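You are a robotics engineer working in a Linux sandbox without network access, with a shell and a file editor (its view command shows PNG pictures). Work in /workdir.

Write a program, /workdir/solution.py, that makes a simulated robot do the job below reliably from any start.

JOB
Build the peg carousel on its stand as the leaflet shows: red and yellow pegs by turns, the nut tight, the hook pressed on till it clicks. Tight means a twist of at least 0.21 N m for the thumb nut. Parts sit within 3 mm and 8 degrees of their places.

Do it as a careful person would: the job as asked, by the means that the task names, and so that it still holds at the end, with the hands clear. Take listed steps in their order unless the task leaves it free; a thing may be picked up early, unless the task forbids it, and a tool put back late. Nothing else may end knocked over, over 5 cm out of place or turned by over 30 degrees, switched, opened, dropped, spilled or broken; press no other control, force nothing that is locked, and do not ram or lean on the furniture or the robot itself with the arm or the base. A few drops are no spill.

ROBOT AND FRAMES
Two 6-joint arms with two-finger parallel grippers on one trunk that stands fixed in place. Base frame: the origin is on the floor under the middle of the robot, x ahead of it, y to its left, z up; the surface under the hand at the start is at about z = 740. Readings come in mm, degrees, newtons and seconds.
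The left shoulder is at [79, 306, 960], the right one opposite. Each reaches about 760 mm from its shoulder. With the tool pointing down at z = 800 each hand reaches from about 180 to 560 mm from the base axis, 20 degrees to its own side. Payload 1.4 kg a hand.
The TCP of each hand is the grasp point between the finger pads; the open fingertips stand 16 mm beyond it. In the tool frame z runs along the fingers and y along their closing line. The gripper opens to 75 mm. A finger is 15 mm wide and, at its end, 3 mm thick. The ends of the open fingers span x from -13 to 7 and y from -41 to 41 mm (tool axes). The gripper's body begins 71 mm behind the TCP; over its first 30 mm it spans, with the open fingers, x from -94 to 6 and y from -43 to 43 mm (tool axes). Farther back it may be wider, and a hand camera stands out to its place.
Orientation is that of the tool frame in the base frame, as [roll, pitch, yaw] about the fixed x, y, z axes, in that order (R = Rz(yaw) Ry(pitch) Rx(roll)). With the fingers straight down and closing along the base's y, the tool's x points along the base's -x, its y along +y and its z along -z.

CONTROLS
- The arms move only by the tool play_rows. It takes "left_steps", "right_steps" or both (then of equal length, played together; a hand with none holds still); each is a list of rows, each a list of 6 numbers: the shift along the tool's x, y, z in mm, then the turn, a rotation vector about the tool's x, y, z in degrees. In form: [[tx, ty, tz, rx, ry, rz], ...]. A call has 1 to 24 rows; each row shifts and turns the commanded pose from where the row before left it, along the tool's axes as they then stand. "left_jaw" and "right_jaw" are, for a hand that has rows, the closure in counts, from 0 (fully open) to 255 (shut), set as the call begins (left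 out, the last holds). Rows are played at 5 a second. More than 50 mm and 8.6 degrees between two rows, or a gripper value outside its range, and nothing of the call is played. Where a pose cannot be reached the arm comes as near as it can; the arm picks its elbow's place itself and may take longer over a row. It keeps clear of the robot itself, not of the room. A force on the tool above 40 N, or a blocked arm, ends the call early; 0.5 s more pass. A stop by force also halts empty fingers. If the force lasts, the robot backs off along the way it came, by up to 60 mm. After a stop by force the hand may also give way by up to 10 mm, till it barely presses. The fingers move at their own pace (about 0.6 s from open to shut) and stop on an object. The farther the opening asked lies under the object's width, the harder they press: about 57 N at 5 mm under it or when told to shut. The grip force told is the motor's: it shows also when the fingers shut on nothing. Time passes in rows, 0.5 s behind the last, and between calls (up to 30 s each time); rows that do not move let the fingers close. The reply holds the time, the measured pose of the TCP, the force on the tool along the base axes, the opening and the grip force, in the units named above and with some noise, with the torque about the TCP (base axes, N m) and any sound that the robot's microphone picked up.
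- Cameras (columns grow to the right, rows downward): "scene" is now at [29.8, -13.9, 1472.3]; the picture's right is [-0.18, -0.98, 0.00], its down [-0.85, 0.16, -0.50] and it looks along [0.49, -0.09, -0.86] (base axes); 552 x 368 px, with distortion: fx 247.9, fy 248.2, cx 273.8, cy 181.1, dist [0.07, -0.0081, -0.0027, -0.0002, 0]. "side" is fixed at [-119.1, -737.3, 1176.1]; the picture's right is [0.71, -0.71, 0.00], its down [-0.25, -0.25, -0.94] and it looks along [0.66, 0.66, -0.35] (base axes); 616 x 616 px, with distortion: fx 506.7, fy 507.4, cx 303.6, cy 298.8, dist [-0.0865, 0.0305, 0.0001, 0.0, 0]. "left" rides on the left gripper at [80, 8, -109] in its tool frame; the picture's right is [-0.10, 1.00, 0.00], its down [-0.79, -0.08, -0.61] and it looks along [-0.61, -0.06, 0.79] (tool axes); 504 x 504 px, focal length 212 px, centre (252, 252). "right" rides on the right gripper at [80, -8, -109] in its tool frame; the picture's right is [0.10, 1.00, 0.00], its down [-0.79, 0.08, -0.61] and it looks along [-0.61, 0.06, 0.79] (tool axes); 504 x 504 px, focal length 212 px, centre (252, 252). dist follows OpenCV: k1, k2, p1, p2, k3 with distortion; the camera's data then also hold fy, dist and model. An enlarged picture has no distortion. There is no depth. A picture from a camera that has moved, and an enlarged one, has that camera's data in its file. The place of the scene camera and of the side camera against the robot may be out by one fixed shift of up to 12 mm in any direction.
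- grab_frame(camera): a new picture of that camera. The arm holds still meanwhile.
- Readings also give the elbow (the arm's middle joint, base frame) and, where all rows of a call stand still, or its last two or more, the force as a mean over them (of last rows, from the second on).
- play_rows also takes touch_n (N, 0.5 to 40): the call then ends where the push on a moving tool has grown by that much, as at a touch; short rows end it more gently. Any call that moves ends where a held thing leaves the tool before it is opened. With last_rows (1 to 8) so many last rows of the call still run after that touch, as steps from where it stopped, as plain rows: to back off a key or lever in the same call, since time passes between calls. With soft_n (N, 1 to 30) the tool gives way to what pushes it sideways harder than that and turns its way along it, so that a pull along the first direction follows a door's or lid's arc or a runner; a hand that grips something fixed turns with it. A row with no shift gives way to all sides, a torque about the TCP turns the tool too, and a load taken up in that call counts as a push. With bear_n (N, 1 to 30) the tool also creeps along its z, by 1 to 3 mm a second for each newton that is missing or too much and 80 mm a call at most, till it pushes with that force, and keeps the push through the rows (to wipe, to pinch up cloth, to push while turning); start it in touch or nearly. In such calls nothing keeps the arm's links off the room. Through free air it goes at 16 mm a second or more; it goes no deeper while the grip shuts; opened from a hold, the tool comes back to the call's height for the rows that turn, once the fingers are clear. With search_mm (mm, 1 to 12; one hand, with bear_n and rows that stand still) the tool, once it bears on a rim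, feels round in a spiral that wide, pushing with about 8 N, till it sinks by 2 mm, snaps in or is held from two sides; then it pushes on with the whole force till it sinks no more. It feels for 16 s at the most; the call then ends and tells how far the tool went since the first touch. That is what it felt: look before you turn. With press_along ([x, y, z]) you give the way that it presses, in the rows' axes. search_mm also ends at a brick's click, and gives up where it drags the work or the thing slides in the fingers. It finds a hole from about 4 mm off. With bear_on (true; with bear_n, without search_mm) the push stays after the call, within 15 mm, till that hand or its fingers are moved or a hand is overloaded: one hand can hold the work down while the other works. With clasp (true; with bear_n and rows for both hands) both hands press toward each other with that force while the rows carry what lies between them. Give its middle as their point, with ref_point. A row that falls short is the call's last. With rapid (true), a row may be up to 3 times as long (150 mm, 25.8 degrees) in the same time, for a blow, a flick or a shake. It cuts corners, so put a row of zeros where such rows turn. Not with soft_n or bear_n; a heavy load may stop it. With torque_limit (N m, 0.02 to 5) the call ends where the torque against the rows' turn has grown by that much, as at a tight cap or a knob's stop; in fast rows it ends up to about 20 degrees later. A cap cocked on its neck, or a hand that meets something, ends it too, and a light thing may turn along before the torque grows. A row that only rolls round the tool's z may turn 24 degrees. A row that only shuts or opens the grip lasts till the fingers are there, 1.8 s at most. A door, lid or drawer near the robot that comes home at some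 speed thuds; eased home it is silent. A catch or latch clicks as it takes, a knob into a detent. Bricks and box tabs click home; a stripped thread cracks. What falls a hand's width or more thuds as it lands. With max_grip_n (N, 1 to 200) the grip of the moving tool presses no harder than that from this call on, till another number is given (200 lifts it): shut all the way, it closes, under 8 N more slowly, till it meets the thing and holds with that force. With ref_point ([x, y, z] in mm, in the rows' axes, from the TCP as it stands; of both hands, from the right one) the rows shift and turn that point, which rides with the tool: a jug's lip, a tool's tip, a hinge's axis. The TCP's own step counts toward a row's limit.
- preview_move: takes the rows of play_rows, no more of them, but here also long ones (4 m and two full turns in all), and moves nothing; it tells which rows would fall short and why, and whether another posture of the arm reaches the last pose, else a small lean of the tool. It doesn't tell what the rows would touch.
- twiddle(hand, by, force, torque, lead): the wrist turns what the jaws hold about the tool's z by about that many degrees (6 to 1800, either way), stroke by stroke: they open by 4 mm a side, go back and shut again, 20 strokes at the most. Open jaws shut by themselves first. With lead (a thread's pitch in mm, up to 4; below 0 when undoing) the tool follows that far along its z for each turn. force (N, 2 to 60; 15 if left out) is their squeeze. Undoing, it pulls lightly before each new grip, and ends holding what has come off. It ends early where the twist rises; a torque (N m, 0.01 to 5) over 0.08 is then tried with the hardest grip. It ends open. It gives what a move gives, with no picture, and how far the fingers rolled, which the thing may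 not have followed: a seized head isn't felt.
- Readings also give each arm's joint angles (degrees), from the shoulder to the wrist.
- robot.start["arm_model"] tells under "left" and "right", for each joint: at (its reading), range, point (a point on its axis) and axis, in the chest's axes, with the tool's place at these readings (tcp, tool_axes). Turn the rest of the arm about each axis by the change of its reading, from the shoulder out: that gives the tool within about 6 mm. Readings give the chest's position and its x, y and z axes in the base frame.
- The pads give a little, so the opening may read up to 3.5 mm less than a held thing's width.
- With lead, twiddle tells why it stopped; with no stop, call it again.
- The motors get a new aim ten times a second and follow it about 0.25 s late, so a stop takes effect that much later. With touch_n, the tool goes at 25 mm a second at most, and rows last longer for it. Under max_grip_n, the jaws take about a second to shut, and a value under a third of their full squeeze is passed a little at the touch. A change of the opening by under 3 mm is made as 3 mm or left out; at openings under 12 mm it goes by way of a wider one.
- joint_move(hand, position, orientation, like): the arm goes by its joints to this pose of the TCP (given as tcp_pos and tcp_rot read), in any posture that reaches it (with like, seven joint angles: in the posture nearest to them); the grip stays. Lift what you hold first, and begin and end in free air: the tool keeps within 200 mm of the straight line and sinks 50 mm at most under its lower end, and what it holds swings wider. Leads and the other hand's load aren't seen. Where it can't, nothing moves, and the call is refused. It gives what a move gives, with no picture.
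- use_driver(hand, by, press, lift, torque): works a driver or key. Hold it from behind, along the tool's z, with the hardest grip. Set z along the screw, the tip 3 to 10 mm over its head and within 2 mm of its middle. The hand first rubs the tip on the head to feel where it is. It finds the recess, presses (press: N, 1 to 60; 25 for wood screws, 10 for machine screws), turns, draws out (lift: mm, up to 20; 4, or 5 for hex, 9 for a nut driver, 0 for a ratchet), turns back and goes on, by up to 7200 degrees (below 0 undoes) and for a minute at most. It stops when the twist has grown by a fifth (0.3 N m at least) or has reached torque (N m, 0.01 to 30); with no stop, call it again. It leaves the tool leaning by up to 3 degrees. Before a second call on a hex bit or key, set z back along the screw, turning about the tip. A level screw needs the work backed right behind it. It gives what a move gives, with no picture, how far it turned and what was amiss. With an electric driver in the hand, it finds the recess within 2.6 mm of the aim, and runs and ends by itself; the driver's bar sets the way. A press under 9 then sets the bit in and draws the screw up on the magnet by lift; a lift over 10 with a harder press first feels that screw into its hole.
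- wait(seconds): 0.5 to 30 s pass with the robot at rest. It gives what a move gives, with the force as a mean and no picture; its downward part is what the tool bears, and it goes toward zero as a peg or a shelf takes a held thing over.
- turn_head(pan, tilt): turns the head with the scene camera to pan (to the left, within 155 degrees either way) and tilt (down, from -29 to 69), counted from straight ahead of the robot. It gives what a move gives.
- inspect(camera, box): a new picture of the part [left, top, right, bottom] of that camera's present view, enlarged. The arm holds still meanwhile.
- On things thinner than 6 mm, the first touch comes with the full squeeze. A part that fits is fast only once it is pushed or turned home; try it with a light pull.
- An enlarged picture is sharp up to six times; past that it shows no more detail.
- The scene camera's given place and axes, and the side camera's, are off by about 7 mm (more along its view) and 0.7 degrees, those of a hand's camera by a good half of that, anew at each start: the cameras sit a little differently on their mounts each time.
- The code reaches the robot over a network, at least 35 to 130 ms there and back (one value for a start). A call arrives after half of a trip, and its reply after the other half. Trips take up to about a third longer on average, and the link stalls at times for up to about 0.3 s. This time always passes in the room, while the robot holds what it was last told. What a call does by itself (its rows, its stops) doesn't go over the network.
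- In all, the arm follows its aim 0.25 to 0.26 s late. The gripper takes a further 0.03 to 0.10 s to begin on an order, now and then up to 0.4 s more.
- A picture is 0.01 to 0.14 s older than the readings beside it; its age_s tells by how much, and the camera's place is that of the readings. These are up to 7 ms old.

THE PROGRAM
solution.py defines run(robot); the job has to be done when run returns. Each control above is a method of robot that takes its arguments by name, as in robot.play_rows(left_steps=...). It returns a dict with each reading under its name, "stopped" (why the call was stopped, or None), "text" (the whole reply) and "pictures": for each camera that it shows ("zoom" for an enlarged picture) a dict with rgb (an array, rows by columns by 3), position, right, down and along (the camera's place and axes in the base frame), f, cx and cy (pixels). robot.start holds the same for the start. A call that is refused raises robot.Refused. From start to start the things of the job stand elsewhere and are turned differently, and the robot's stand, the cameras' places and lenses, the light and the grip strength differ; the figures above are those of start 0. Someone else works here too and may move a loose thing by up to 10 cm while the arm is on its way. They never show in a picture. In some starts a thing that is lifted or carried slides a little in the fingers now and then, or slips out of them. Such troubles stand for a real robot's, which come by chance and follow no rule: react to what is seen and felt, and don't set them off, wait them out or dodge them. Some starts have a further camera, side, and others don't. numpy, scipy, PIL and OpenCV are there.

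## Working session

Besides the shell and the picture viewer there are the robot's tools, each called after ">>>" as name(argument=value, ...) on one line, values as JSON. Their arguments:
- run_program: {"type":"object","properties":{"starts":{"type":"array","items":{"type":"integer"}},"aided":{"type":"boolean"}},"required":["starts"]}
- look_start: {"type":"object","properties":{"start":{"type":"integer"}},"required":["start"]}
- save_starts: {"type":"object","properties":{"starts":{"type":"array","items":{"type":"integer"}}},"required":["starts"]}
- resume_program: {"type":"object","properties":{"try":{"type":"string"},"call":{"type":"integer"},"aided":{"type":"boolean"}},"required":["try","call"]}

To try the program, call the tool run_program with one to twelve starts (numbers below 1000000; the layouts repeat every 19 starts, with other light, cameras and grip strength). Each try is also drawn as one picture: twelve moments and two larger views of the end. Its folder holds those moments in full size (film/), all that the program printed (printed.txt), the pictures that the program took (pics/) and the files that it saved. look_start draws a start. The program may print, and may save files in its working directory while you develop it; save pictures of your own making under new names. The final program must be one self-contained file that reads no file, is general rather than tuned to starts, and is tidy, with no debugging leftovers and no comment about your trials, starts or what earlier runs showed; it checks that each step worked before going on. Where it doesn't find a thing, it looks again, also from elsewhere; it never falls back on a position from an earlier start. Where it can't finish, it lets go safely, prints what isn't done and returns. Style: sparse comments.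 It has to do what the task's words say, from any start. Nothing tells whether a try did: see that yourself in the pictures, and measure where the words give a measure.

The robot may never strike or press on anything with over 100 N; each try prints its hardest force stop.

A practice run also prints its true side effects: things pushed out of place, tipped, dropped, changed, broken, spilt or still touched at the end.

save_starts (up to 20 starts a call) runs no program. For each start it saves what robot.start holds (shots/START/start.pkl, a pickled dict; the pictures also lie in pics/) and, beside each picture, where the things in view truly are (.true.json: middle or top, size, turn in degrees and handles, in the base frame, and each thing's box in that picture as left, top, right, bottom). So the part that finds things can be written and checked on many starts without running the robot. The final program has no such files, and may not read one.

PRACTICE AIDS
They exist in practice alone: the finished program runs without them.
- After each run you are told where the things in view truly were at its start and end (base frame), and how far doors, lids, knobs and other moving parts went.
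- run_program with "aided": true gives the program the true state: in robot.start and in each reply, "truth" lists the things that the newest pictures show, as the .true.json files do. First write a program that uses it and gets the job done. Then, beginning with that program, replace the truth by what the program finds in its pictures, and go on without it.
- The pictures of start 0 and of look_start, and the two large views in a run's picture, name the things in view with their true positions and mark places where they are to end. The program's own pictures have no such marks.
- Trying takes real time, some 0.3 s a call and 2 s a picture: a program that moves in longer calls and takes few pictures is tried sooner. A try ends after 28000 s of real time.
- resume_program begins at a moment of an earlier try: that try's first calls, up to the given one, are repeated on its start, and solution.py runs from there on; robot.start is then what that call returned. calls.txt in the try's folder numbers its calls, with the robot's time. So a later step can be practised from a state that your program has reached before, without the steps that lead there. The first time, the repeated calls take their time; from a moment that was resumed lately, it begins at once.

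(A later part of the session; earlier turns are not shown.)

```bash
cd /workdir; cat src/f_find.py
```

```text
# ---------------------------------------------------------------- finding things in pictures

ORIGIN, STILL = np.zeros(3), np.eye(4)
TABLE_HEIGHT, WORK_X, WORK_Y = 740.0, (-215.0, 300.0), (-530.0, 530.0)
COLOURS = {'arm': WHITE, 'red': RED, 'yellow': YELLOW, 'cover': TEAL, 'nut': BLACK, 'hook': TEAL}
COUNTS = {'cover': 1, 'hook': 1, 'red': 3, 'yellow': 3, 'nut': 1, 'arm': 6}


def resting(kind, R):
    """The pose in which a part turned by R has its middle over the origin and touches z = 0."""
    shape = SHAPES[kind]
    return pose(R, [*-(R @ shape.centre)[:2], -(shape.corners @ R[2]).min()])


def rest_poses(kind):
    """The ways in which a part lies on a flat top, each with the turn after which it looks the same."""
    upright, upturned = np.eye(3), rot(EX, 180)
    peg = [(upright, 180), (rot(EY, 96), 360), (rot(EX, 97), 360), (upturned, 180)]
    arm = [(rot(EY, slope) @ rot(EX, roll), 360) for roll, slope in ((0, 5.3), (90, -2.9), (-90, -2.9), (180, 0))]
    ways = {'arm': arm,
            'red': peg, 'yellow': peg, 'cover': [(upright, 1), (upturned, 1)], 'nut': [(upright, 1), (rot(EX, 90), 180)],
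            'hook': [(upright, 360), (rot(EY, 96), 360), (rot(EY, -96), 360)]}[kind]
    return [(resting(kind, R), period) for R, period in ways]


RESTS = {kind: rest_poses(kind) for kind in SHAPES}


def white_balance(view):
    mat = view.mat_colours()
    if len(mat) > 12:
        grey = np.median(mat, 0)
        view.balance(grey.mean() / grey)
    return view.gains


def blobs(mask, least):
    count, labels, stats, _ = cv2.connectedComponentsWithStats(mask.astype(np.uint8))
    return [(labels == n, stats[n]) for n in np.argsort(-stats[:, 4]) if n and stats[n, 4] >= least]


def disc(radius):
    return cv2.getStructuringElement(cv2.MORPH_ELLIPSE, (2 * int(radius) + 1,) * 2)


def find_kit(picture):
    """The kit's pose in the base frame from a wide picture."""
    camera, top = camera_pose(picture), TABLE_HEIGHT - TABLE_Z
    view = View(picture, camera)
    grey = view.image[(view.image.min(2) > 60) & (view.image.max(2) < 240)].mean(0)
    view.balance((grey.mean() / grey) ** 0.6)
    places = []
    teal = cv2.morphologyEx(cv2.morphologyEx(view.share(TEAL), cv2.MORPH_CLOSE, disc(2)), cv2.MORPH_OPEN, disc(view.f / 55))
    for mask, _ in blobs(teal > 0.4, 60):
        P = view.on_plane(np.argwhere(mask)[:, ::-1], top + HUB_TOP - 4)
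        if np.hypot(*P.mean(0)[:2]) < 1000:
            places.append((np.abs(P.std(0)[:2] - 23).sum(), P.mean(0)))
    for yaw in sorted(range(-176, 180, 8), key=abs):
        for _, place in sorted(places, key=lambda p: p[0])[:4]:
            view = View(picture, inv(pose(rot(EZ, yaw), [*place[:2], top])) @ camera)
            white_balance(view)
            centre = inv(view.T)[:3, 3]
            _, support, count = fit_camera(view, [(STAND, STILL), (HUB, STILL)], [], centre,
                                           [(view.T, spread(8, [0.7, 0.7, 6]))], [8, 5, 3, 2])
            if support > 0.5 and count > 150:
                kit = camera @ inv(view.T)
                return pose(rot(EZ, np.degrees(np.arctan2(kit[1, 0], kit[0, 0]))), kit[:3, 3])
    raise Trouble('the stand is not seen')


def mosaic(wide, tiles, f=1000.0):
    """Enlarged pictures joined into one, with the exposure of the wide picture."""
    spans = [(np.array([[0, 0], t['rgb'].shape[1::-1]]) - [t['cx'], t['cy']]) / t['f'] * f for t in tiles]
    low = np.min(spans, (0, 1))
    size = tuple(int(v) for v in np.max(spans, (0, 1)) - low)

    def laid(picture, image):
        s = f / picture['f']
        shift = (0.5 - np.array([picture['cx'], picture['cy']])) * s - low - 0.5
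        return cv2.warpAffine(image, np.c_[np.eye(2) * s, shift], size).astype(np.float32)

    rough = laid(wide, wide['rgb'])
    total, weight = rough * 1e-4, np.full(rough.shape[:2], 1e-4, np.float32)
    for tile in tiles:
        rows, columns = (np.minimum(np.arange(n), np.arange(n)[::-1]) for n in tile['rgb'].shape[:2])
        share = laid(tile, ramp(np.minimum.outer(rows, columns), 1, 26).astype(np.float32))
        image = laid(tile, tile['rgb'])
        a, b = rough[::3, ::3][share[::3, ::3] > 0.5], image[::3, ::3][share[::3, ::3] > 0.5]
        plain = (b.max(1) < 235) & (a.min(1) > 30)
        total += image * np.median(a[plain] / np.maximum(b[plain], 1), 0) * share[..., None]
        weight += share
    return dict(wide, rgb=total / weight[..., None], f=f, cx=-low[0], cy=-low[1])


def outline_on_table(view, mask):
    return view.on_plane(cv2.convexHull(cv2.findNonZero(mask.astype(np.uint8)))[:, 0], TABLE_Z)


def area_mask(view, x, y, z):
    return silhouette(view, Shape([Solid(block(x, y, z), PLAIN)], step=100), STILL) > 0


def find_clutter(view):
    """The leaflet and other large things on the table as rough solids."""
    px = view.f / np.linalg.norm(view.T[:3, 3])
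    table = area_mask(view, (WORK_X[0] + 15, 450), (-590, 590), (TABLE_Z, TABLE_Z + 1))
    table &= ~area_mask(view, MAT_X, MAT_Y, (TABLE_Z, 0))
    plain = np.median(view.image[table], 0)
    tint = np.linalg.norm(unit(view.image) - unit(plain), axis=2)
    card = cv2.morphologyEx(((view.share(WHITE) > 0.5) & table).astype(np.uint8), cv2.MORPH_CLOSE, disc(3 * px))
    for contour in cv2.findContours(card, cv2.RETR_EXTERNAL, cv2.CHAIN_APPROX_SIMPLE)[0]:
        cv2.drawContours(card, [contour], -1, 1, -1)
    solids, covered = [], np.zeros_like(card)
    for mask, _ in blobs(cv2.morphologyEx(card, cv2.MORPH_OPEN, np.ones((int(28 * px),) * 2, np.uint8)), 5000 * px * px):
        P = outline_on_table(view, mask)
        sides = np.roll(P, -1, 0) - P
        n = np.argmax(np.linalg.norm(sides, axis=1) * ((P + sides / 2)[:, 0] < P[:, 0].mean()))
        along = unit(sides[n])
        back = np.cross(along, EZ) * np.sign(along[1])
        reach = (P[np.abs((P - P[n]) @ back) < 25] - P[n]) @ along
        solids.append(Solid([P[n] + along * a + back * b + EZ * z for a in (reach.min() - 4, reach.max() + 4)
                             for b, z in ((-5, 0), (150, 0), (150, 270), (55, 270))], PLAIN))
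        cv2.fillConvexPoly(covered, cv2.convexHull(cv2.findNonZero(mask.astype(np.uint8))), 1)
    other = ((tint > 0.13) & (view.share(TEAL) < 0.1) & table & (covered == 0)).astype(np.uint8)
    other = cv2.morphologyEx(cv2.morphologyEx(other, cv2.MORPH_CLOSE, disc(3 * px)), cv2.MORPH_OPEN, disc(16 * px))
    for mask, _ in blobs(other, 3000 * px * px):
        P = outline_on_table(view, mask)
        solids.append(Solid(np.r_[P, P.mean(0) + 0.85 * (P - P.mean(0)) + 110 * EZ], PLAIN))
    return solids


def out_of_bounds(view, clutter):
    """The pixels that show neither the work area nor what lies in it."""
    uv = np.mgrid[:view.w:3, :view.h:3].T
    P = np.array([view.on_plane(uv.reshape(-1, 2), z) for z in (TABLE_Z, 40)])
    away = ((P[..., :2] < [WORK_X[0], WORK_Y[0]]) | (P[..., :2] > [WORK_X[1], WORK_Y[1]])).any(2).all(0)
    away |= view.blocked(apply(inv(view.T), P[0])) | np.any([s.hides(P[0], view.T[:3, 3], 2.0) for s in clutter], 0)
    return cv2.resize(away.reshape(uv.shape[:2]).astype(np.uint8), (view.w, view.h)) > 0


class Part:
    """A part: its pose (None while it is held), other poses that it may have, and its place on the carousel."""

    def __init__(self, kind, T):
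        self.kind, self.shape, self.T, self.lay = kind, SHAPES[kind], T, T
        self.place, self.fast, self.moves, self.passed = None, False, 0, False
        self.rivals, self.spots = [], np.zeros((0, 4, 4))

    @property
    def body(self):
        return self.shape, self.T

    @property
    def centre(self):
        return apply(self.T, self.shape.centre)


def evidence(view, colour, ignored):
    """Per pixel: 1 for this colour, -1 for background, near 0 for what may hide a part."""
    share = view.share(colour)
    hiding = np.max([view.share(c) for c in (WOOD, TEAL, RED, YELLOW, WHITE) if c != colour], 0)
    return np.where(ignored, -0.15, share - (1 - share) * (1 - 0.85 * hiding)).astype(np.float32)


def window(view, centre, radius):
    """Corner and size of the part of the view that shows a ball, and the pixels to a millimetre there."""
    C = apply(inv(view.T), centre)
    px = view.f / max(C[2], 30)
    half = radius * px * np.linalg.norm(C) / max(C[2], 30)
    low = np.clip(view.project(C) - half, 0, [view.w - 2, view.h - 2]).astype(int)
    high = np.clip(view.project(C) + half, low + 2, [view.w, view.h]).astype(int)
    return low, high - low, px


def covered(view, weight, shape, T):
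    """The sum and the mean of the evidence under a part's outline."""
    low, size, _ = window(view, apply(T, shape.centre), shape.radius + 2)
    mask = silhouette(view, shape, T, low, tuple(size[::-1])) > 0
    values = weight[low[1]:low[1] + size[1], low[0]:low[0] + size[0]][mask]
    return values.sum(), values.mean() if len(values) else -1.0


def guesses(view, kind, weight, pixel, rise=0.0, slopes=(-11, 0, 9)):
    """Poses that rest near a pixel and whose outlines cover the most evidence, the best first."""
    level = rise + floor_height(view.on_plane(pixel, 3))
    shape, spot, found = SHAPES[kind], view.on_plane(pixel, level + 10), []
    low, size, px = window(view, spot, 2 * shape.radius + 15)
    scale = min(1.0, 0.6 / px)
    patch = cv2.resize(weight[low[1]:low[1] + size[1], low[0]:low[0] + size[0]], None, fx=scale, fy=scale,
                       interpolation=cv2.INTER_AREA)
    rests = RESTS[kind]
    if kind == 'arm':
        rests = [(resting(kind, rot(EY, slope) @ T[:3, :3]), period) for T, period in rests for slope in slopes]
    for way, (rest, period) in enumerate(rests):
        height = apply(rest, shape.centre)[2] + level
        middle = view.on_plane(pixel, height)
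        for yaw in range(0, period, 5 if kind == 'arm' else 10):
            T = pose(rot(EZ, yaw), [*middle[:2], level]) @ rest
            mask = silhouette(view, shape, T, low, patch.shape, scale)
            x, y, w, h = cv2.boundingRect(mask)
            if w:
                _, best, _, at = cv2.minMaxLoc(cv2.matchTemplate(patch, mask[y:y + h, x:x + w].astype(np.float32), cv2.TM_CCORR))
                moved = view.on_plane(view.pixel(middle) + (np.array(at) - [x, y]) / scale, height)
                found.append((best, way, yaw, shifted(T, moved - middle)))
    found.sort(key=lambda f: -f[0])
    kept = []
    for f in found:
        if f[0] > 0.6 * found[0][0] and all(f[1] != g[1] or abs(wrap(f[2] - g[2])) > 20 for g in kept):
            kept.append(f)
    return [f[3] for f in kept[:10]]


def clearance(P, supports, slack=0.0):
    """How high points are over what may bear them, with upright faces set back by some slack."""
    room = P[..., 2] - floor_height(P)
    for other, X in supports:
        Q = apply(inv(X), P)
        for s in other.solids if ((Q > other.low - 3) & (Q < other.high + 3)).all(-1).any() else ():
            near = ((Q > s.low - 3) & (Q < s.high + 3)).all(-1)
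            planes = s.planes[:, 3] + slack * (1 - np.abs(s.planes[:, :3] @ X[2, :3])) + 7 * other.halo
            room[near] = np.minimum(room[near], (Q[near] @ s.planes[:, :3].T + planes).max(1))
    return room


def to_rest(shape, T, ray, supports):
    """Slide a part along the line of sight until it lies on something. Returns the pose and whether it does."""
    steps = np.arange(-24, 25, 0.5)
    room = clearance(apply(T, shape.P[::3]) + steps[:, None, None] * ray, supports, 1.5 * (shape is SHAPES['arm'])).min(1)
    n = np.flatnonzero(room >= min(room.max() - 0.2, -0.4))[-1]
    return shifted(T, steps[n] * ray), n < len(steps) - 1


def balanced(shape, T, supports):
    """Whether a part's middle is over the points on which it lies."""
    P = apply(T, shape.P[::2])
    room = clearance(P, supports)
    feet = cv2.convexHull(P[room < min(room.min(), 3) + 3.5, :2].astype(np.float32)) if room.min() < 6 else None
    return feet is not None and cv2.pointPolygonTest(feet, tuple(P.mean(0)[:2]), True) > -4


def levelled(kind, T):
    """The nearest pose in which a part could lie on a flat top."""
    up = max((rest[2, :3] for rest, _ in RESTS[kind]), key=lambda up: up @ T[2, :3])
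    return turned(T, swing(T[:3, :3] @ up, EZ), apply(T, SHAPES[kind].centre))


def tab_shows(view, T, others):
    """Whether there is a step in the picture where an arm's back should be plain."""
    P = apply(T, np.array([[x, 0, 11.6] for x in np.arange(-4, 28, 0.5)]))
    C, eye = apply(inv(view.T), P), view.T[:3, 3]
    seen = view.inside(view.project(C)) & ~view.blocked(C) & (unit(eye - P) @ T[:3, 2] > 0.45)
    for other, X in others:
        seen &= ~other.hides(apply(inv(X), P), apply(inv(X), eye), 1.0)
    grey = sample(view.image, view.project(apply(inv(view.T), P + np.array([-2, 0, 2])[:, None, None] * T[:3, 1]))).mean((0, 2))
    return (np.abs(grey[3:] - grey[:-3]) * (seen[3:] & seen[:-3])).max() > 0.04 * np.median(grey)


def nearest_twin(kind, T, like):
    """Of the poses that look the same as T, the one nearest to another."""
    twins = {'arm': [0], 'hook': [0], 'red': [0, 180], 'yellow': [0, 180]}.get(kind, np.arange(360))
    twins = T @ pose(rot(EZ, np.array(twins, float)))
    return twins[np.einsum('nij,ij->n', twins[:, :3, :3], like[:3, :3]).argmax()]


def judged(view, kind, weight, start, others, likely=1.0, settle=True):
    """Fit a lying part from a starting pose. Returns its worth, the mean evidence, the edge support and the pose."""
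    shape = SHAPES[kind]
    reaches = np.clip(np.array([5, 3, 2]) * window(view, apply(start, shape.centre), 1)[2], 2.5, 24)
    T = fit_body([view], shape, start, [(start, spread([8, 8, 1], [3, 3, 10]))], reaches[:2], others)[0]
    if settle:
        T, borne = to_rest(shape, T, unit(apply(T, shape.centre) - view.T[:3, 3]), others)
        likely *= (0.8 if T[2, 2] < -0.5 else 1.0) * (1.0 if borne else 0.5)
    T, _, support = fit_body([view], shape, T, [(T, spread([8, 8, 2.5], 6))], reaches[1:], others)
    area, mean = covered(view, weight, shape, T)
    likely *= (1.0 if balanced(shape, T, others) else 0.88) * (0.62 if kind == 'arm' and tab_shows(view, T, others) else 1.0)
    return max(area, 0) * (0.5 + support[:2].sum()) * likely, mean, support[0], T


def same_pose(kind, T, X):
    return np.dot(gap(nearest_twin(kind, T, X), X), [1, 0.4]) < 7


def find_parts(view, kind, count, known, ignored, hints, duds):
    """Up to count more parts of a kind, besides the known bodies, outside the ignored pixels.

    Hints are poses at which one was, duds those at which a closer look found none."""
    shape, colour, found = SHAPES[kind], COLOURS[kind], []
    px = view.f / np.linalg.norm(view.T[:3, 3])
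    ignored = ignored.copy()

    def explain(other, T):
        ignored[cv2.dilate(silhouette(view, other, T), disc(1.5 * px + 0.5)) > 0] = True

    for other, T in known:
        if (other.colour == colour).any():
            explain(other, T)
    tried = np.zeros_like(ignored)
    for _ in range(count + 6):
        weight = evidence(view, colour, ignored)
        solid = cv2.morphologyEx(((weight > 0.7) & ~tried).astype(np.uint8), cv2.MORPH_OPEN, disc(1.5 * px))
        spots = blobs(solid, 25 * px * px)
        if not spots or len(found) >= count:
            break
        mask, others = spots[0][0], list(known) + [p.body for p in found]
        pixel = np.argwhere(mask).mean(0)[::-1]
        starts = guesses(view, kind, weight, pixel)
        if np.hypot(*view.on_plane(pixel, HUB_TOP + 15)[:2]) < 150:
            starts += guesses(view, kind, weight, pixel, HUB_TOP + 6)[:5]
        fits = [judged(view, kind, weight, T, others) for T in starts]
        fits += [judged(view, kind, weight, T, others, 1.15, False) for T in hints
                 if np.linalg.norm(view.pixel(apply(T, shape.centre)) - pixel) < shape.radius * px]
        if kind == 'arm' and max((f[2] for f in fits), default=0) < 0.7:
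            fits += [judged(view, kind, weight, T, others, 0.9) for T in guesses(view, kind, weight, pixel, 0, (-45, -28, 24, 42))]
        fits += [judged(view, kind, weight, levelled(kind, f[3]), others) for f in sorted(fits, key=lambda f: -f[0])[:2]]
        refuted = [sum(same_pose(kind, f[3], T) for T in duds) for f in fits]
        fits = sorted(((f[0] * 0.8 ** n, *f[1:]) for f, n in zip(fits, refuted) if n < 2), key=lambda f: -f[0])
        if fits and fits[0][1] > 0.25 and fits[0][2] > (0.65 if kind == 'nut' else 0.5):
            part = Part(kind, fits[0][3])
            part.seen = fits[0][1:3]  #DBG
            for worth, _, _, T in fits:
                if worth > 0.78 * fits[0][0] and not any(same_pose(kind, T, X) for X in [part.T] + part.rivals):
                    part.rivals.append(T)
            found.append(part)
            explain(*part.body)
        else:
            tried |= mask
    return found
```

```bash
cd /workdir; cat src/e_arm.py | sed -n 60,203p; cat dev/q9.py; cat dev/lib.py | head -60
```

```text
class Arm:
    """Poses are true ones in the kit frame; q and aim are as the robot reads and commands them."""

    def __init__(self, rig, hand):
        self.rig, self.hand, self.cal, self.q = rig, hand, Calibration(hand), np.zeros(6)
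        self.read(rig.reply)
        self.aim = read_pose(rig.reply, hand)
        picture = rig.reply['pictures'][hand]
        self.mount = inv(self.aim) @ camera_pose(picture)
        self.lens = picture['f'], np.array([picture['cx'], picture['cy']]), len(picture['rgb'])
        self.lag = np.array([-DEAD_BAND, DEAD_BAND])
        self.held, self.grip, self.grade, self.gains = None, None, None, np.ones(3)

    def read(self, reply):
        motors = ik(self.hand, read_pose(reply, self.hand))[0]
        self.q = np.clip(self.q, motors - BACKLASH, motors + BACKLASH)
        self.moment = np.array(reply[self.hand + '_moment'])
        self.width, self.squeeze = reply[self.hand + '_width'], reply[self.hand + '_gripper_force']
        self.force = np.array(reply[self.hand + '_contact_force'])

    def tool(self, q=None):
        return self.cal.tool(self.q if q is None else q, self.rig.kit)

    def joints(self, T):
        return self.cal.joints(T, self.rig.kit)

    def load(self):
        """The pose of the held part."""
        return self.tool() @ inv(self.grip)

    def play(self, aims, **options):
        """Play joint aims as rows. Only a touch that was asked for may end them early."""
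        rows = []
        for T in fk(self.hand, np.clip(aims, LOW - AIM_SPARE, HIGH + AIM_SPARE)):
            v = to_vec(inv(self.aim) @ T)
            count = int(max(np.linalg.norm(v[:3]) / 48, np.linalg.norm(v[3:]) / 8.3)) + 1
            for X in blend(self.aim, T, np.arange(1, count + 1) / count):
                v = to_vec(inv(self.aim) @ X)
                rows.append([round(float(a), 1) for a in v[:3]] + [round(float(a), 2) for a in v[3:]])
                self.aim = self.aim @ from_vec(rows[-1])
        for first in range(0, len(rows), 24):
            reply = self.rig.call('play_rows', **{self.hand + '_steps': rows[first:first + 24]}, **options)
            if reply['stopped'] or 'out of reach' in reply['text']:
                self.rig.relax()
                if 'touch_n' in options:
                    return
                raise Trouble(f"the {self.hand} hand stopped short: {reply['stopped'] or 'out of reach'}")

    def rates(self, q, point):
        """How a point of the tool shifts and turns for a degree of each joint."""
        return np.array([offset_from(self.tool(q + d), self.tool(q), point) for d in np.eye(6) * 0.01]).T * 100

    def lead(self, q, point, force):
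        """How far the joints' aims must lead for a point of the tool to push with a force."""
        return force @ np.degrees(self.rates(q, point)[:3]) / 1000 / STIFFNESS

    def outward(self, T):
        """The level way from the shoulder to a pose."""
        return unit((T[:3, 3] - apply(inv(self.rig.kit), ARM_BASE[self.hand])) * [1, 1, 0])

    def follow(self, path, trust=1.0, free=True, **options):
        """Go along joint positions, with each joint's aim ahead by its friction."""
        start, ahead = self.q, ik(self.hand, self.aim)[0] - self.q
        at, aims = start.copy(), []
        way = np.zeros(6)
        moving = np.abs(np.array(path) - start).max(0) > LEAST_STEP
        for q in path:
            step = moving & (np.abs(q - at) > LEAST_STEP)
            way, at = np.where(step, np.sign(q - at), way), np.where(step, q, at)
            lag = np.where(way > 0, self.lag[1], self.lag[0])
            taut = ahead / lag > 0.6
            aims.append(np.where(way == 0, start + 0.6 * ahead,
                                 q + np.where(taut & (np.abs(q - start) < 0.5), ahead, trust * lag)))
        self.play(aims, **options)
        seen = ik(self.hand, self.aim)[0] - self.q
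        if free and (np.abs(seen) > DEAD_BAND + 2.5).any():
            self.rig.relax()
        elif free:
            for side, sign in enumerate((-1, 1)):
                moved = (way == sign) & ((self.q - start) * sign > 0.15)
                new = sign * np.clip(sign * seen, 0.4 * DEAD_BAND, 1.6 * DEAD_BAND)
                self.lag[side] += np.where(moved, 0.3 * (new - self.lag[side]), 0)

    def line(self, T, step=6.0, **options):
        """Go straight to a pose."""
        now = self.tool()
        far, turn = gap(now, T)
        count = int(max(far / step, turn / step * 2)) + 1
        self.follow(self.joints(blend(now, T, np.arange(1, count + 1) / count))[0], **options)

    def settle(self, T, point=(0, 0, 0), near=(0.5, 0.5, 0.7), lean=0.8, tries=10):
        """Bring a point of the tool to where it is at pose T. Returns the error left, in tolerances (outward, across, up)."""
        out = self.outward(T)
        scale = block_diag(np.array([out, np.cross(EZ, out), EZ]) / np.c_[list(near)], np.eye(3) / lean)
        for n in range(tries + 1):
            error = scale @ offset_from(T, self.tool(), point)
            if np.abs(error).max() < 1 or n == tries:
                return np.abs(error).max()
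            if n == 6 and np.abs(error).max() > 3:
                self.rig.relax()
            J = scale @ self.rates(self.q, point)
            turn = np.linalg.solve(J.T @ J + np.eye(6) * 0.5, J.T @ error)
            self.follow([self.q + turn * min(1, 3 / np.abs(turn).max())], trust=0.8)

    def jaw(self, opening, force=200):
        """Set the fingers. As they let go the aim goes slack, so that friction keeps the arm where it is."""
        counts = int(np.clip(round(255 * (1 - opening / 75)), 0, 255))
        aim = self.q + self.lag.mean(0) if opening and self.squeeze > 2 else ik(self.hand, self.aim)[0]
        self.play([aim], max_grip_n=force, **{self.hand + '_jaw': counts})
        for _ in range(3):
            if abs(self.width - opening) > 3 and self.squeeze < min(0.5 * force, 4):
                self.rig.call('wait', seconds=0.5)


class Rig:
    """The robot, with its latest readings."""

    def __init__(self, robot):
        self.robot, self.reply, self.kit, self.clicks = robot, robot.start, np.eye(4), 0
        self.arms = {hand: Arm(self, hand) for hand in HANDS}

    def call(self, name, **arguments):
        self.reply = getattr(self.robot, name)(**arguments)
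        self.clicks += any(line.startswith('heard') and ('snap' in line or 'click' in line)
                           for line in self.reply['text'].splitlines())
        if 'left_tcp_pos' in self.reply:
            for arm in self.arms.values():
                arm.read(self.reply)
        return self.reply

    def relax(self):
        """Command the arms to where they are, so that their aims are known again."""
        note('relax')  #DBG
        for hand, arm in self.arms.items():
            arm.aim = fk(hand, np.clip(arm.q, LOW, HIGH))
            with contextlib.suppress(self.robot.Refused):
                self.call('joint_move', hand=hand, position=arm.aim[:3, 3].tolist(), like=joints_told(hand, arm.q),
                          orientation=Rotation.from_matrix(arm.aim[:3, :3]).as_euler('xyz', degrees=True).tolist())

    def picture(self, camera, box=None):
        if box is None:
            return self.call('grab_frame', camera=camera)['pictures'][camera]
        return self.call('inspect', camera=camera, box=[int(v) for v in box])['pictures']['zoom']
exec(open('/workdir/dev/lib.py').read())
ims=[]
for s,n,c in ((55,31,(-145,-358,35)),(38,31,(-145,-314,35)),(38,31,(-76,-190,35)),(41,31,(-142,-191,35)),(46,31,(-42,-266,35)),(27,30,(-42,-266,35))):
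    v,b=getview(rundir(s,n),1);c=np.array(c,float)
    near=min((x for x in b if x[0] in (SHAPES['red'],SHAPES['yellow'])),key=lambda x:np.linalg.norm(apply(x[1],x[0].centre)-c))
    print(s,apply(near[1],near[0].centre),near[1][:3,2])
    u,w=v.pixel(c).astype(int);im=draw(v,[near],up=3)
    ims.append(np.vstack([cv2.resize(v.rgb[w-45:w+45,u-45:u+45,::-1],None,fx=3,fy=3),im[3*(w-45):3*(w+45),3*(u-45):3*(u+45)]]))
cv2.imwrite('/workdir/pics/m.png',np.hstack(ims))
import glob,pickle,sys,json,os
for _f in sorted(glob.glob('/workdir/src/[a-y]_*.py')): exec(compile(open(_f).read(),_f,'exec'))
sys.path.insert(0,'/workdir/dev')
from mont import mont
np.set_printoptions(precision=2,suppress=True,linewidth=170)
I4=np.eye(4)
def draw(v,items,up=1,col=(255,0,255),others=()):
    im=cv2.resize(v.rgb[...,::-1].copy(),None,fx=up,fy=up,interpolation=cv2.INTER_CUBIC)
    for sh,T in items:
        k,_=visible_edges(v,sh,T,list(others)+[b for b in getattr(v,'world',()) if not (b[0] is sh and np.abs(b[1]-T).max()<12)],900)
        for p in v.pixel(apply(T,sh.P[k])): cv2.circle(im,tuple(np.int32(np.round(((p+.5)*up-.5)*16))),10,col,-1,cv2.LINE_AA,4)
    return im
def pics(run):
    L=pickle.load(open(f'/workdir/runs/{run}/log.pkl','rb'));out=[];last=L[0][2]
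    for n,(name,k,r) in enumerate(L):
        if 'left_tcp_pos' in r: last=r
        if name in('inspect','grab_frame'): out.append((n,name,k['camera'],list(r['pictures'].values())[0],last))
    return out,L[0][2]
def load(s):
    o=pickle.load(open(sorted(glob.glob(f'/workdir/runs/01[12]_start{s}/out.pkl'))[-1],'rb'));K=find_kit(o['all'])
    m=mosaic(o['all'],[t for b,t in o['tiles']]);v=View(m,inv(K)@camera_pose(m));g=white_balance(v)
    H,sup,c=fit_camera(v,[(STAND,I4),(HUB,I4)],[],inv(v.T)[:3,3],[(v.T,spread(8,1))],[10,6,3,2,2])
    return o,K,v,sup
HUBS={0:(560,-100),1:(510,-100),8:(510,-100),2:(560,0),9:(560,0),12:(560,0),16:(560,0),3:(510,0),4:(510,50),6:(510,50),7:(510,50),11:(510,50),5:(460,200),10:(510,-50),18:(510,-50),13:(510,100),14:(560,-50),15:(510,150),17:(410,250)}
NAMES={'carousel arm':'arm','hub cover':'cover','red hanging peg':'red','yellow hanging peg':'yellow','thumb nut':'nut','swivel hook':'hook'}
def survey(s):
    o,K,v,sup=load(s);sol,cov=find_clutter(v)
    ign=cov|~area_mask(v,WORK_X,WORK_Y,(TABLE_Z,40))
    known=[(STAND,I4),(HUB,I4)];parts=[]
    for kind in ('cover','hook','red','yellow','nut','arm'):
        f=find_parts(v,kind,COUNTS[kind],known,ign);parts+=f;known+=[p.body for p in f]
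    return o,K,v,sol,parts
def nominal_mount(hand):
    s = 1 if hand == 'left' else -1
    along = unit([-80, -8 * s, 103.6]);right = unit(np.cross(EZ, along)) * -1
    return pose(np.c_[right, np.cross(along, right), along], [80, 8 * s, -109])
def note(*a,**k): pass
SH=dict(SHAPES,STAND=STAND,HUB=HUB,PALM=PALM,F1=FINGERS[1],F0=FINGERS[-1],CAMERA=CAMERA)
def rundir(s,n=None): return sorted(glob.glob(f'/workdir/runs/{"%03d"%n if n else "*"}_start{s}'))[-1]
def getview(d,n):
    o=pickle.load(open(f'{d}/v{n:03d}.pkl','rb'));rgb=cv2.imdecode(o['jpg'],1)[...,::-1].copy()
    v=View(dict(rgb=rgb,f=o['f'],cx=o['c'][0]+.5,cy=o['c'][1]+.5),o['T'],o['gains'],[(SH[k],T) for k,T in o['blind']],[(SH[k],T) for k,T in o.get('others',())]);v.world=[(SH[k],T) for k,T in o.get('world',())];v.things=v.world
    return v,[(SH[k],T) for k,T in o['bodies']]
def calls(d):
    out=[]
    with open(d+'/calls.pkl','rb') as f:
        while True:
            try: out.append(pickle.load(f))
            except EOFError: return out
```

```bash
cd /workdir; cat src/c_model.py; cat src/g_room.py | sed -n 1,144p
```

```text
# ---------------------------------------------------------------- the kit (mm)
# Kit frame: on the mat's top under the stud, x toward the leaflet, z up.

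TABLE_Z, MAT_X, MAT_Y = -9.0, (-185.9, 141.8), (-387.5, 387.5)
HUB_TOP, STUD_TOP, SOCKET_RADIUS = 61.5, 111.5, 29.0
RACK_X, RACK_Y, RACK_TOP = (-55.0, -125.0), (-355.0, -185.0), 55.7
SPOKES = [30 + 60 * k for k in range(6)]
HEX = 1 / np.cos(np.pi / 6)


def make_stand():
    wood = [lathe([(49.5 * HEX, 36), (49.5 * HEX, 45.5)], 6), lathe([(25, 0), (25, 36)]),
            lathe([(3.55, 0), (3.55, 7.1)], 12, at=(20, -200))]
    for a in SPOKES:
        wood += [lathe([(7, 0), (7, 61)], 20, at=(rot(EZ, a) @ EX * 92)[:2]),
                 block((44.4, 49.5), (-17, 17), (45.5, 53.5)) @ rot(EZ, a).T]
    wood += [block((-154.5, 115), (y - 4, y + 4), (0, 12.9)) for y in (240.1, 295.1)]
    for x in RACK_X:
        wood += [block((x + s * 6.7, x + s * 11), RACK_Y, (47.3, RACK_TOP)) for s in (-1, 1)]
        wood += [block((x - 10.6, x + 10.6), (y, y + s * 8), (0, 47.3)) for y, s in zip(RACK_Y, (1, -1))]
    return Shape([Solid(p, WOOD) for p in wood], [(rectangle(MAT_X, MAT_Y, 0), MAT)], step=2, halo=0)


def make_hub():
    sockets = [(rectangle((20.8, 37.2), (-4.2, 4.2), HUB_TOP) @ rot(EZ, a).T, PLAIN) for a in SPOKES]
    stud = lathe([(4.9, HUB_TOP), (4.9, STUD_TOP - 1.3), (3.9, STUD_TOP)])
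    return Shape([Solid(lathe([(43 * HEX, 45.5), (43 * HEX, HUB_TOP)], 6), TEAL), Solid(stud, WHITE, crease=60)],
                 sockets, step=1, halo=0)


def make_arm():
    """x runs from the tab's middle to the eye, z = 0 is the bar's underside."""
    tab = np.r_[block((-7.7, 7.7), (-3.9, 3.9), (-9.6, 0)), rectangle((-6.9, 6.9), (-3.1, 3.1), -10.4)]
    return Shape([Solid(rounded_block((-10, 82.6), (-6, 6), (0, 11.6), 0.8), WHITE, crease=50),
                  Solid(tab, WHITE, crease=50), Solid(block((104.8, 109), (-6, 6), (0, 8)), WHITE),
                  *(Solid(block((80, 109), (s * 6, s * 10.8), (0, 8)), WHITE) for s in (-1, 1))], step=1)


def make_peg(colour):
    """z = 0 is the head's underside; the legs are wide along x."""
    legs = np.concatenate([rectangle((-a, a), (-b, b), z) for a, b, z in
                           ((8.5, 5, 0), (8.5, 5, -20), (7.5, 5, -40.5), (3.6, 3.6, -50.2))])
    return Shape([Solid(rounded_block((-8.5, 8.5), (-10.5, 10.5), (0, 14), 1.7), colour, crease=50),
                  Solid(legs, colour)], step=1)


def make_cover():
    return Shape([Solid(lathe([(46, 0), (46, 3.2)], 48), TEAL), Solid(lathe([(15, 3.2), (15, 15.3)], 32), TEAL)],
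                 [(circle(5.4, 15.3), PLAIN)], step=1)


def make_nut():
    return Shape([Solid(lathe([(14.5, 0), (14.5, 10.7)], 48), BLACK)], [(circle(6.14, 10.7), PLAIN)], step=0.7)


def make_hook():
    a = np.radians(np.linspace(-50, 200, 11))
    path = np.r_[[[0, 22.5], [0, 29.3]], np.c_[19.8 * np.cos(a), 55.1 + 19.8 * np.sin(a)]]
    return Shape([Solid(lathe([(10, 0), (10, 17.5), (5, 22.5)]), TEAL)] + wire(path, 3.65, TEAL),
                 [(circle(5.4, 0)[::-1], PLAIN)], step=1)


STAND, HUB = make_stand(), make_hub()
SHAPES = {'arm': make_arm(), 'red': make_peg(RED), 'yellow': make_peg(YELLOW), 'cover': make_cover(),
          'nut': make_nut(), 'hook': make_hook()}


# ---------------------------------------------------------------- the gripper (tool frame)

def make_finger(side):
    """One finger with its pad at y = 0."""
    rows = [(TIP, 7, -5, 0, 2.8), (-11, 6.7, -28, 0.4, 7.8), (-41, 6.5, -64, 5, 20.5)]
    rings = [rectangle((a, b), (side * c, side * d), z) for z, a, b, c, d in rows]
    rings.append(block((6.5, -94), (side * 5, side * 25), (-49, -62)))
    return Shape([Solid(np.r_[a, b], DARK, drawn=n < 2) for n, (a, b) in enumerate(zip(rings, rings[1:]))], halo=1.5)


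TIP = 15.6
FINGERS = {side: make_finger(side) for side in (-1, 1)}
PALM = Shape([Solid(block((-90, 7), (-43, 43), (-86, -59)), DARK),
              Solid(lathe([(32, -215), (32, -86)], 12, at=(-44, 0)), DARK)], halo=1.5)
CAMERA = Shape([Solid(block((-13, 13), (-21, 21), (-28, 0)) @ rot(EY, -37.6).T + [80, 0, -109], DARK),
                Solid(np.r_[block((-20, -10), (-14, 14), (-135, -105)), block((85, 95), (-14, 14), (-140, -118))], DARK)], halo=3)


def gripper_bodies(T, width):
    return [(PALM, T)] + [(FINGERS[s], T @ pose(None, [0, s * width / 2, 0])) for s in (-1, 1)]


# ---------------------------------------------------------------- room to move

class Field:
    """The distance to some convex pieces, kept on a grid."""

    def __init__(self, solids, step, reach=22.0):
        self.step = step
        self.low = np.min([s.low for s in solids], 0) - reach - step
        self.size = ((np.max([s.high for s in solids], 0) + reach + step - self.low) / step).astype(int) + 2
        self.grid = np.full(self.size, reach, np.float32)
        for s in solids:
            a, b = self.cell(s.low - reach), self.cell(s.high + reach) + 1
            P = np.moveaxis(np.mgrid[a[0]:b[0], a[1]:b[1], a[2]:b[2]], 0, -1) * step + self.low
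            outside = np.linalg.norm(P - np.clip(P, s.low, s.high), axis=-1)
            depth = np.array([s.depth(layer) for layer in P])
            part = self.grid[a[0]:b[0], a[1]:b[1], a[2]:b[2]]
            np.minimum(part, np.where(outside > 0, np.maximum(depth, outside), depth), out=part)
        self.grid[self.grid >= reach] = 99

    def cell(self, P):
        return np.clip((P - self.low.astype(np.float32)) / np.float32(self.step) + 0.5, 0, self.size - 1.0).astype(np.int32)

    def at(self, P):
        i = self.cell(P)
        return self.grid[i[..., 0], i[..., 1], i[..., 2]]


def skin(solids, spacing):
    """Points spread over the edges and faces of convex pieces."""
    edges, faces = [], []
    for s in solids:
        for i, j, *_ in s.edges:
            edges.append(np.linspace(s.points[i], s.points[j], int(np.linalg.norm(s.points[i] - s.points[j]) / spacing * 2) + 2))
        P = np.stack(np.meshgrid(*(np.arange(a + spacing / 2, b, 1.5 * spacing) for a, b in zip(s.low, s.high))), -1).reshape(-1, 3)
        out = P @ s.planes[:, :3].T + s.planes[:, 3]
        near = np.flatnonzero((out.max(1) < 0) & (out.max(1) > -1.5 * spacing))
        faces.append(P[near] - out[near].max(1)[:, None] * s.planes[out[near].argmax(1), :3])
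    P = np.concatenate([s.points for s in solids] + edges + faces)
    return P[np.unique(np.floor(P / spacing), axis=0, return_index=True)[1]]


FINGER_FIELD, BODY_FIELD = Field(FINGERS[1].solids, 1.0), Field(PALM.solids + CAMERA.solids, 3.0, 30.0)
SIGHT = Solid(np.r_[block((12, 18), (-5, 5), (-30, -22)), block((72, 78), (-5, 5), (-150, -105))], PLAIN)
SIGHT_FIELD = Field([SIGHT], 3.0, 6.0)
FIELDS = {kind: Field(shape.solids, 1.0, 16.0) for kind, shape in SHAPES.items()}
SKINS = {shape: skin(shape.solids, 3.5 if shape in (STAND, HUB) else 2.5) for shape in (STAND, HUB, *SHAPES.values())}
FINGER_SKIN, BODY_SKIN = skin(FINGERS[1].solids, 4.0), skin(PALM.solids + CAMERA.solids, 10.0)
FINGER_CORNERS, BODY_CORNERS = FINGERS[1].corners, np.r_[PALM.corners, CAMERA.corners]
PLATFORM, MAST = block((-100, 155), (-440, 440), (700, 895)), Solid(block((-100, 45), (-90, 90), (895, 1400)), PLAIN)
BODY_MARGIN = 5.0


def both_fingers(P, opening):
    P = P + np.multiply.outer(np.asarray(opening, float) / 2, EY)[..., None, :]
    return np.concatenate([P, P * [1, -1, 1]], -2)


def least(field, T, cloud, corners, fold=None):
    """For each pose of a field, its least distance to a cloud of points (x, y, z, margin)."""
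    if not len(T):
        return np.zeros(0)
    span = apply(T, corners).reshape(-1, 3)
    cloud = cloud[((cloud[:, :3] > span.min(0) - 25) & (cloud[:, :3] < span.max(0) + 25)).all(1)].astype(np.float32)
    room, back = np.full(len(T), 99.0), inv(T).astype(np.float32)
    if len(cloud):
        chunk = max(1, 200000 // len(cloud))
        for n in range(0, len(T), chunk):
            P = cloud[:, :3] @ np.swapaxes(back[n:n + chunk, :3, :3], 1, 2) + back[n:n + chunk, None, :3, 3]
            if fold is not None:
                P[..., 1] = np.abs(P[..., 1]) - fold[n:n + chunk, None]
            room[n:n + chunk] = (field.at(P) - cloud[:, 3]).min(1)
    return room


def gripper_room(T, opening, cloud):
    """The gripper's least distance to a cloud, for each of its poses."""
    half = np.broadcast_to(np.asarray(opening, np.float32) / 2, len(T))
    return np.minimum(least(FINGER_FIELD, T, cloud, both_fingers(FINGER_CORNERS, 2 * half.max(initial=0)), half),
                      least(BODY_FIELD, T, cloud[::2], BODY_CORNERS) - BODY_MARGIN)


def part_room(kind, T, cloud):
    return least(FIELDS[kind], T, cloud, block(*zip(SHAPES[kind].low, SHAPES[kind].high)))


def floor_room(T, opening):
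    """The gripper's height over the mat or the table."""
    P = np.concatenate([apply(T, both_fingers(FINGER_CORNERS, np.broadcast_to(opening, len(T)))),
                        apply(T, BODY_CORNERS) - BODY_MARGIN * EZ], 1)
    return (P[..., 2] - floor_height(P)).min(1)


def marked(P, margin=0.0):
    return np.c_[P, np.full(len(P), margin)]


def cloud_of(bodies, margin=0.0):
    return marked(np.concatenate([apply(T, SKINS[shape]) for shape, T in bodies]), margin)


def gripper_cloud(T, opening):
    return np.r_[marked(apply(T, both_fingers(FINGER_SKIN, opening)), 1.0), marked(apply(T, BODY_SKIN), 5.0)]


class World:
    """What is known of the things on the table, in the kit frame."""

    def __init__(self, kit, clutter):
        self.parts, self.hub = [], STILL.copy()
        self.standing = [apply(kit, solid.points) for solid in clutter] + [PLATFORM]
        self.move_kit(kit)

    def move_kit(self, kit):
        """Take the kit to have this pose in the base frame."""
        self.kit, self.clutter = kit, [Solid(apply(inv(kit), points), PLAIN) for points in self.standing]
        rim = np.concatenate([np.linspace(a, b, 120) for a, b in zip(*(np.roll(rectangle(MAT_X, MAT_Y, 0), n, 0) for n in (0, 1)))])
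        self.fixed = np.r_[cloud_of([(STAND, STILL)]), marked(rim, -1.0), marked(skin(self.clutter, 12.0), 8.0)]

    def bodies(self, *without):
        return [(STAND, STILL), (HUB, self.hub)] + [p.body for p in self.parts if p not in without and p.T is not None]

    def loose(self):
        return [p for p in self.parts if not p.place and p.T is not None]

    def built(self):
        return self.bodies(*self.loose())

    def cloud(self, *without):
        loose = [cloud_of([p.body], 0.0 if p.place else 1.5) for p in self.parts if p not in without and p.T is not None]
        return np.concatenate([self.fixed, cloud_of([(HUB, self.hub)])] + loose)

    def move_hub(self, T):
        for p in self.parts:
            if p.place:
                p.T = T @ inv(self.hub) @ p.T
        self.hub = T

    def wrist_room(self, hand, q):
        """The room that the wrist's motors and the forearm have from large things."""
        P = link_points(hand, q)[..., :5, :].reshape(-1, 3)
        room = [MAST.depth(P)] + [s.depth(apply(inv(self.kit), P)) for s in self.clutter]
        return np.min(room, 0).reshape(*q.shape[:-1], 5).min(-1) - 45
```

```bash
cd /workdir; export OMP_NUM_THREADS=1; python3 dev/q9.py; cat dev/q7.py dev/q8.py; sed -n 95,130p src/h_plan.py; cat dev/t4.py | head -40
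```

```text
55 [-144.93 -359.57   32.08] [-0.01  0.    1.  ]
38 [-145.05 -313.54   37.45] [-0.09  0.    1.  ]
38 [ -75.22 -189.42   36.86] [-0.05 -0.01  1.  ]
41 [-142.38 -191.47   37.21] [-0.07  0.    1.  ]
46 [ -33.79 -268.23   31.73] [0.01 0.01 1.  ]
27 [ -28.53 -280.4    11.18] [ 0.86 -0.5  -0.09]
exec(open('/workdir/dev/t4.py').read().split("if __name__")[0])
w=loaded(rundir('52',31),107);P=w.planner
print(w.rig.kit[:3,3],to_vec(w.rig.kit)[3:],to_vec(w.world.hub),[(p.kind,p.place) for p in w.world.parts if p.place])
for h in HANDS: print(h,w.arms[h].cal.x)
G=GRASPS['arm'];G=G[G.grade==SURE]
seat=w.seat(('arm',330),PLACES['arm']['arm',330][0]);cloud=w.world.cloud()
T=seat@G.T
for h in HANDS:
    m=[w.arms[h].joints(X)[1] for X in (T,backed(T,LOOK_BACK),shifted(T,22*EZ))]
    r=P.reach(h,T,22);ok=np.isfinite(r)&(T[:,2,2]<-0.15)
    print(h,[(x>2).sum() for x in m],ok.sum())
    a=P.access(T[ok],G.width[ok],cloud)[0];print(' access',np.isfinite(a).sum())
    a=P.access(T,G.width,cloud)[0];k=np.flatnonzero(np.isfinite(a)&(T[:,2,2]<-0.15));mm=np.min(m,0)[k]
    for i in k[np.argsort(-mm)[:6]]: print('  ',G.T[i,:3,3].round(1),T[i,:3,2],'acc %.1f'%a[i],'cost %.1f'%G.cost[i],[round(x[i],1) for x in m],w.arms[h].joints(T[i])[0].round())
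    k=np.flatnonzero(ok);room=gripper_room(T[k],G.width[k]+9,cloud)
    for i in np.argsort(-room)[:5]: print('   r',G.T[k[i],:3,3].round(1),T[k[i],:3,2],'%.1f'%room[i],'%.1f'%r[k[i]],[round(gripper_room(T[k[i]][None],21,c)[0],1) for c in (w.world.fixed,cloud_of([(HUB,w.world.hub)]))])
exec(open('/workdir/dev/t4.py').read().split("if __name__")[0])
w=loaded(rundir('52',31),107);P=w.planner
G=GRASPS['arm'];G=G[G.grade==SURE]
seat=w.seat(('arm',330),PLACES['arm']['arm',330][0]);cloud=w.world.cloud()
T=seat@G.T
print(LOW,HIGH,SOCKET_RADIUS,HUB_TOP,STUD_TOP,ENTRY)
for h in ('right',):
    r=P.reach(h,T,22);ok=np.isfinite(r)&(T[:,2,2]<-0.15)
    k=np.flatnonzero(ok);room=gripper_room(T[k],G.width[k]+9,cloud)
    for i in np.argsort(-room)[:10]:
        X=T[k[i]][None]
        print('   r',G.T[k[i],:3,3].round(1),X[0,:3,2],X[0,2,0].round(1),'cost %.1f %.1f'%(G.cost[k[i]],r[k[i]]),'shut',gripper_room(X,12,cloud),np.array([gripper_room(backed(X,b),21,cloud)[0] for b in (0,8,20,36,55)]),np.array([gripper_room(backed(X,b),32,cloud)[0] for b in (0,8,20,36,55)]))
            costs[h, unlike(self.T, self.T[g]) < 1] = NEVER


GRASPS = {kind: Grasps.of(kind) for kind in SHAPES if kind != 'yellow'}
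GRASPS['yellow'] = GRASPS['red']


def places(kind):
    """The places of a kind of part on the hub: a name and the poses that count as the same."""
    def spun(p, step, phase=0):
        return pose(rot(EZ, np.arange(0.0, 360, step) + phase), p)

    if kind == 'arm':
        return {('arm', a): spun(rot(EZ, a) @ [SOCKET_RADIUS, 0, HUB_TOP], 360, a) for a in SPOKES}
    if kind in PEGS:
        return {(kind, a): spun(rot(EZ, a) @ [EYE_RADIUS, 0, HUB_TOP + 8], 180, a) for a in SPOKES[kind == 'yellow'::2]}
    return {(kind, 0): spun([0, 0, STACK[kind]], 20)}


PEGS = ('red', 'yellow')
STEPS = (('arm',), ('cover',), ('nut',), ('hook',), PEGS)
EYE_RADIUS, STACK = 122.7, {'cover': 73.1, 'nut': 88.4, 'hook': 101.3}
HOVER = {'arm': 22.0, 'red': 64.0, 'yellow': 64.0, 'cover': 50.0, 'nut': 35.0, 'hook': 26.0}
PLACES = {kind: places(kind) for kind in SHAPES}
# A peg may slide the last bit into its eye by itself.
DROPS = {kind: (0.0, 5.0, 11.0) if kind in PEGS else (0.0,) for kind in SHAPES}


def carousel(kind):
    """The cloud of what may be built by the time a kind of part has its turn."""
    last = next(n for n, step in enumerate(STEPS) if kind in step)
    kinds = [k for step in STEPS[:last + 1] for k in step if k != kind or len(PLACES[k]) > 1]
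    return cloud_of([(SHAPES[k], poses[0]) for k in kinds for poses in PLACES[k].values()], 1.0)


CAROUSELS = {kind: carousel(kind) for kind in SHAPES}
exec(open('/workdir/dev/lib.py').read())
_n=note
exec(open('/workdir/dev/xp.py').read().replace("Rig.call = _counted",""))
def note(*a,**k): print(*a)
def loaded(d,n):
    return load_state(Builder,None,pickle.load(open(f'{d}/state{n:04d}.pkl','rb')))
if __name__=='__main__':
  w=loaded(rundir(1,24),int(sys.argv[1]))
  part=[p for p in w.world.parts if p.place][-1]
  for arm in w.arms.values():
    points=apply(part.T,SKINS[part.shape][::20])
    rays = POSTS @ arm.mount[:3, :3] @ GAZE
    n = np.repeat(np.flatnonzero((rays[:, 2] < -0.22) & (rays[:, 2] > -0.75)), 3)
    rays, distance = rays[n], np.resize([280.0, 360, 450], len(n))
    eyes = points.mean(0) - rays * distance[:, None]
    q, margin = arm.joints(pose(POSTS[n], eyes - POSTS[n] @ arm.mount[:3, 3]))
    links = link_points(arm.hand, q)[:, 2:]
    a=margin>6;b=a&((links[..., 0] > 230) | (np.abs(links[..., 1]) > 280)).all(1)
    print(arm.hand,arm.q,len(n),a.sum(),b.sum())
    Q=q[b];T=arm.tool(Q);other=w.other(arm)
    cloud=np.r_[w.world.cloud(),gripper_cloud(other.tool(),other.width)]
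    apart = np.linalg.norm(link_points(arm.hand, Q)[:, :, None] - link_points(other.hand, other.q), axis=-1).min((1, 2))
    for name,r in dict(g=gripper_room(T, arm.width, cloud), f=floor_room(T, arm.width), w=w.world.wrist_room(arm.hand, Q), a=(apart - 120) / 2).items(): print('  ',name,(r>19).sum(),np.percentile(r,[10,50,90]) if len(r) else '')
```

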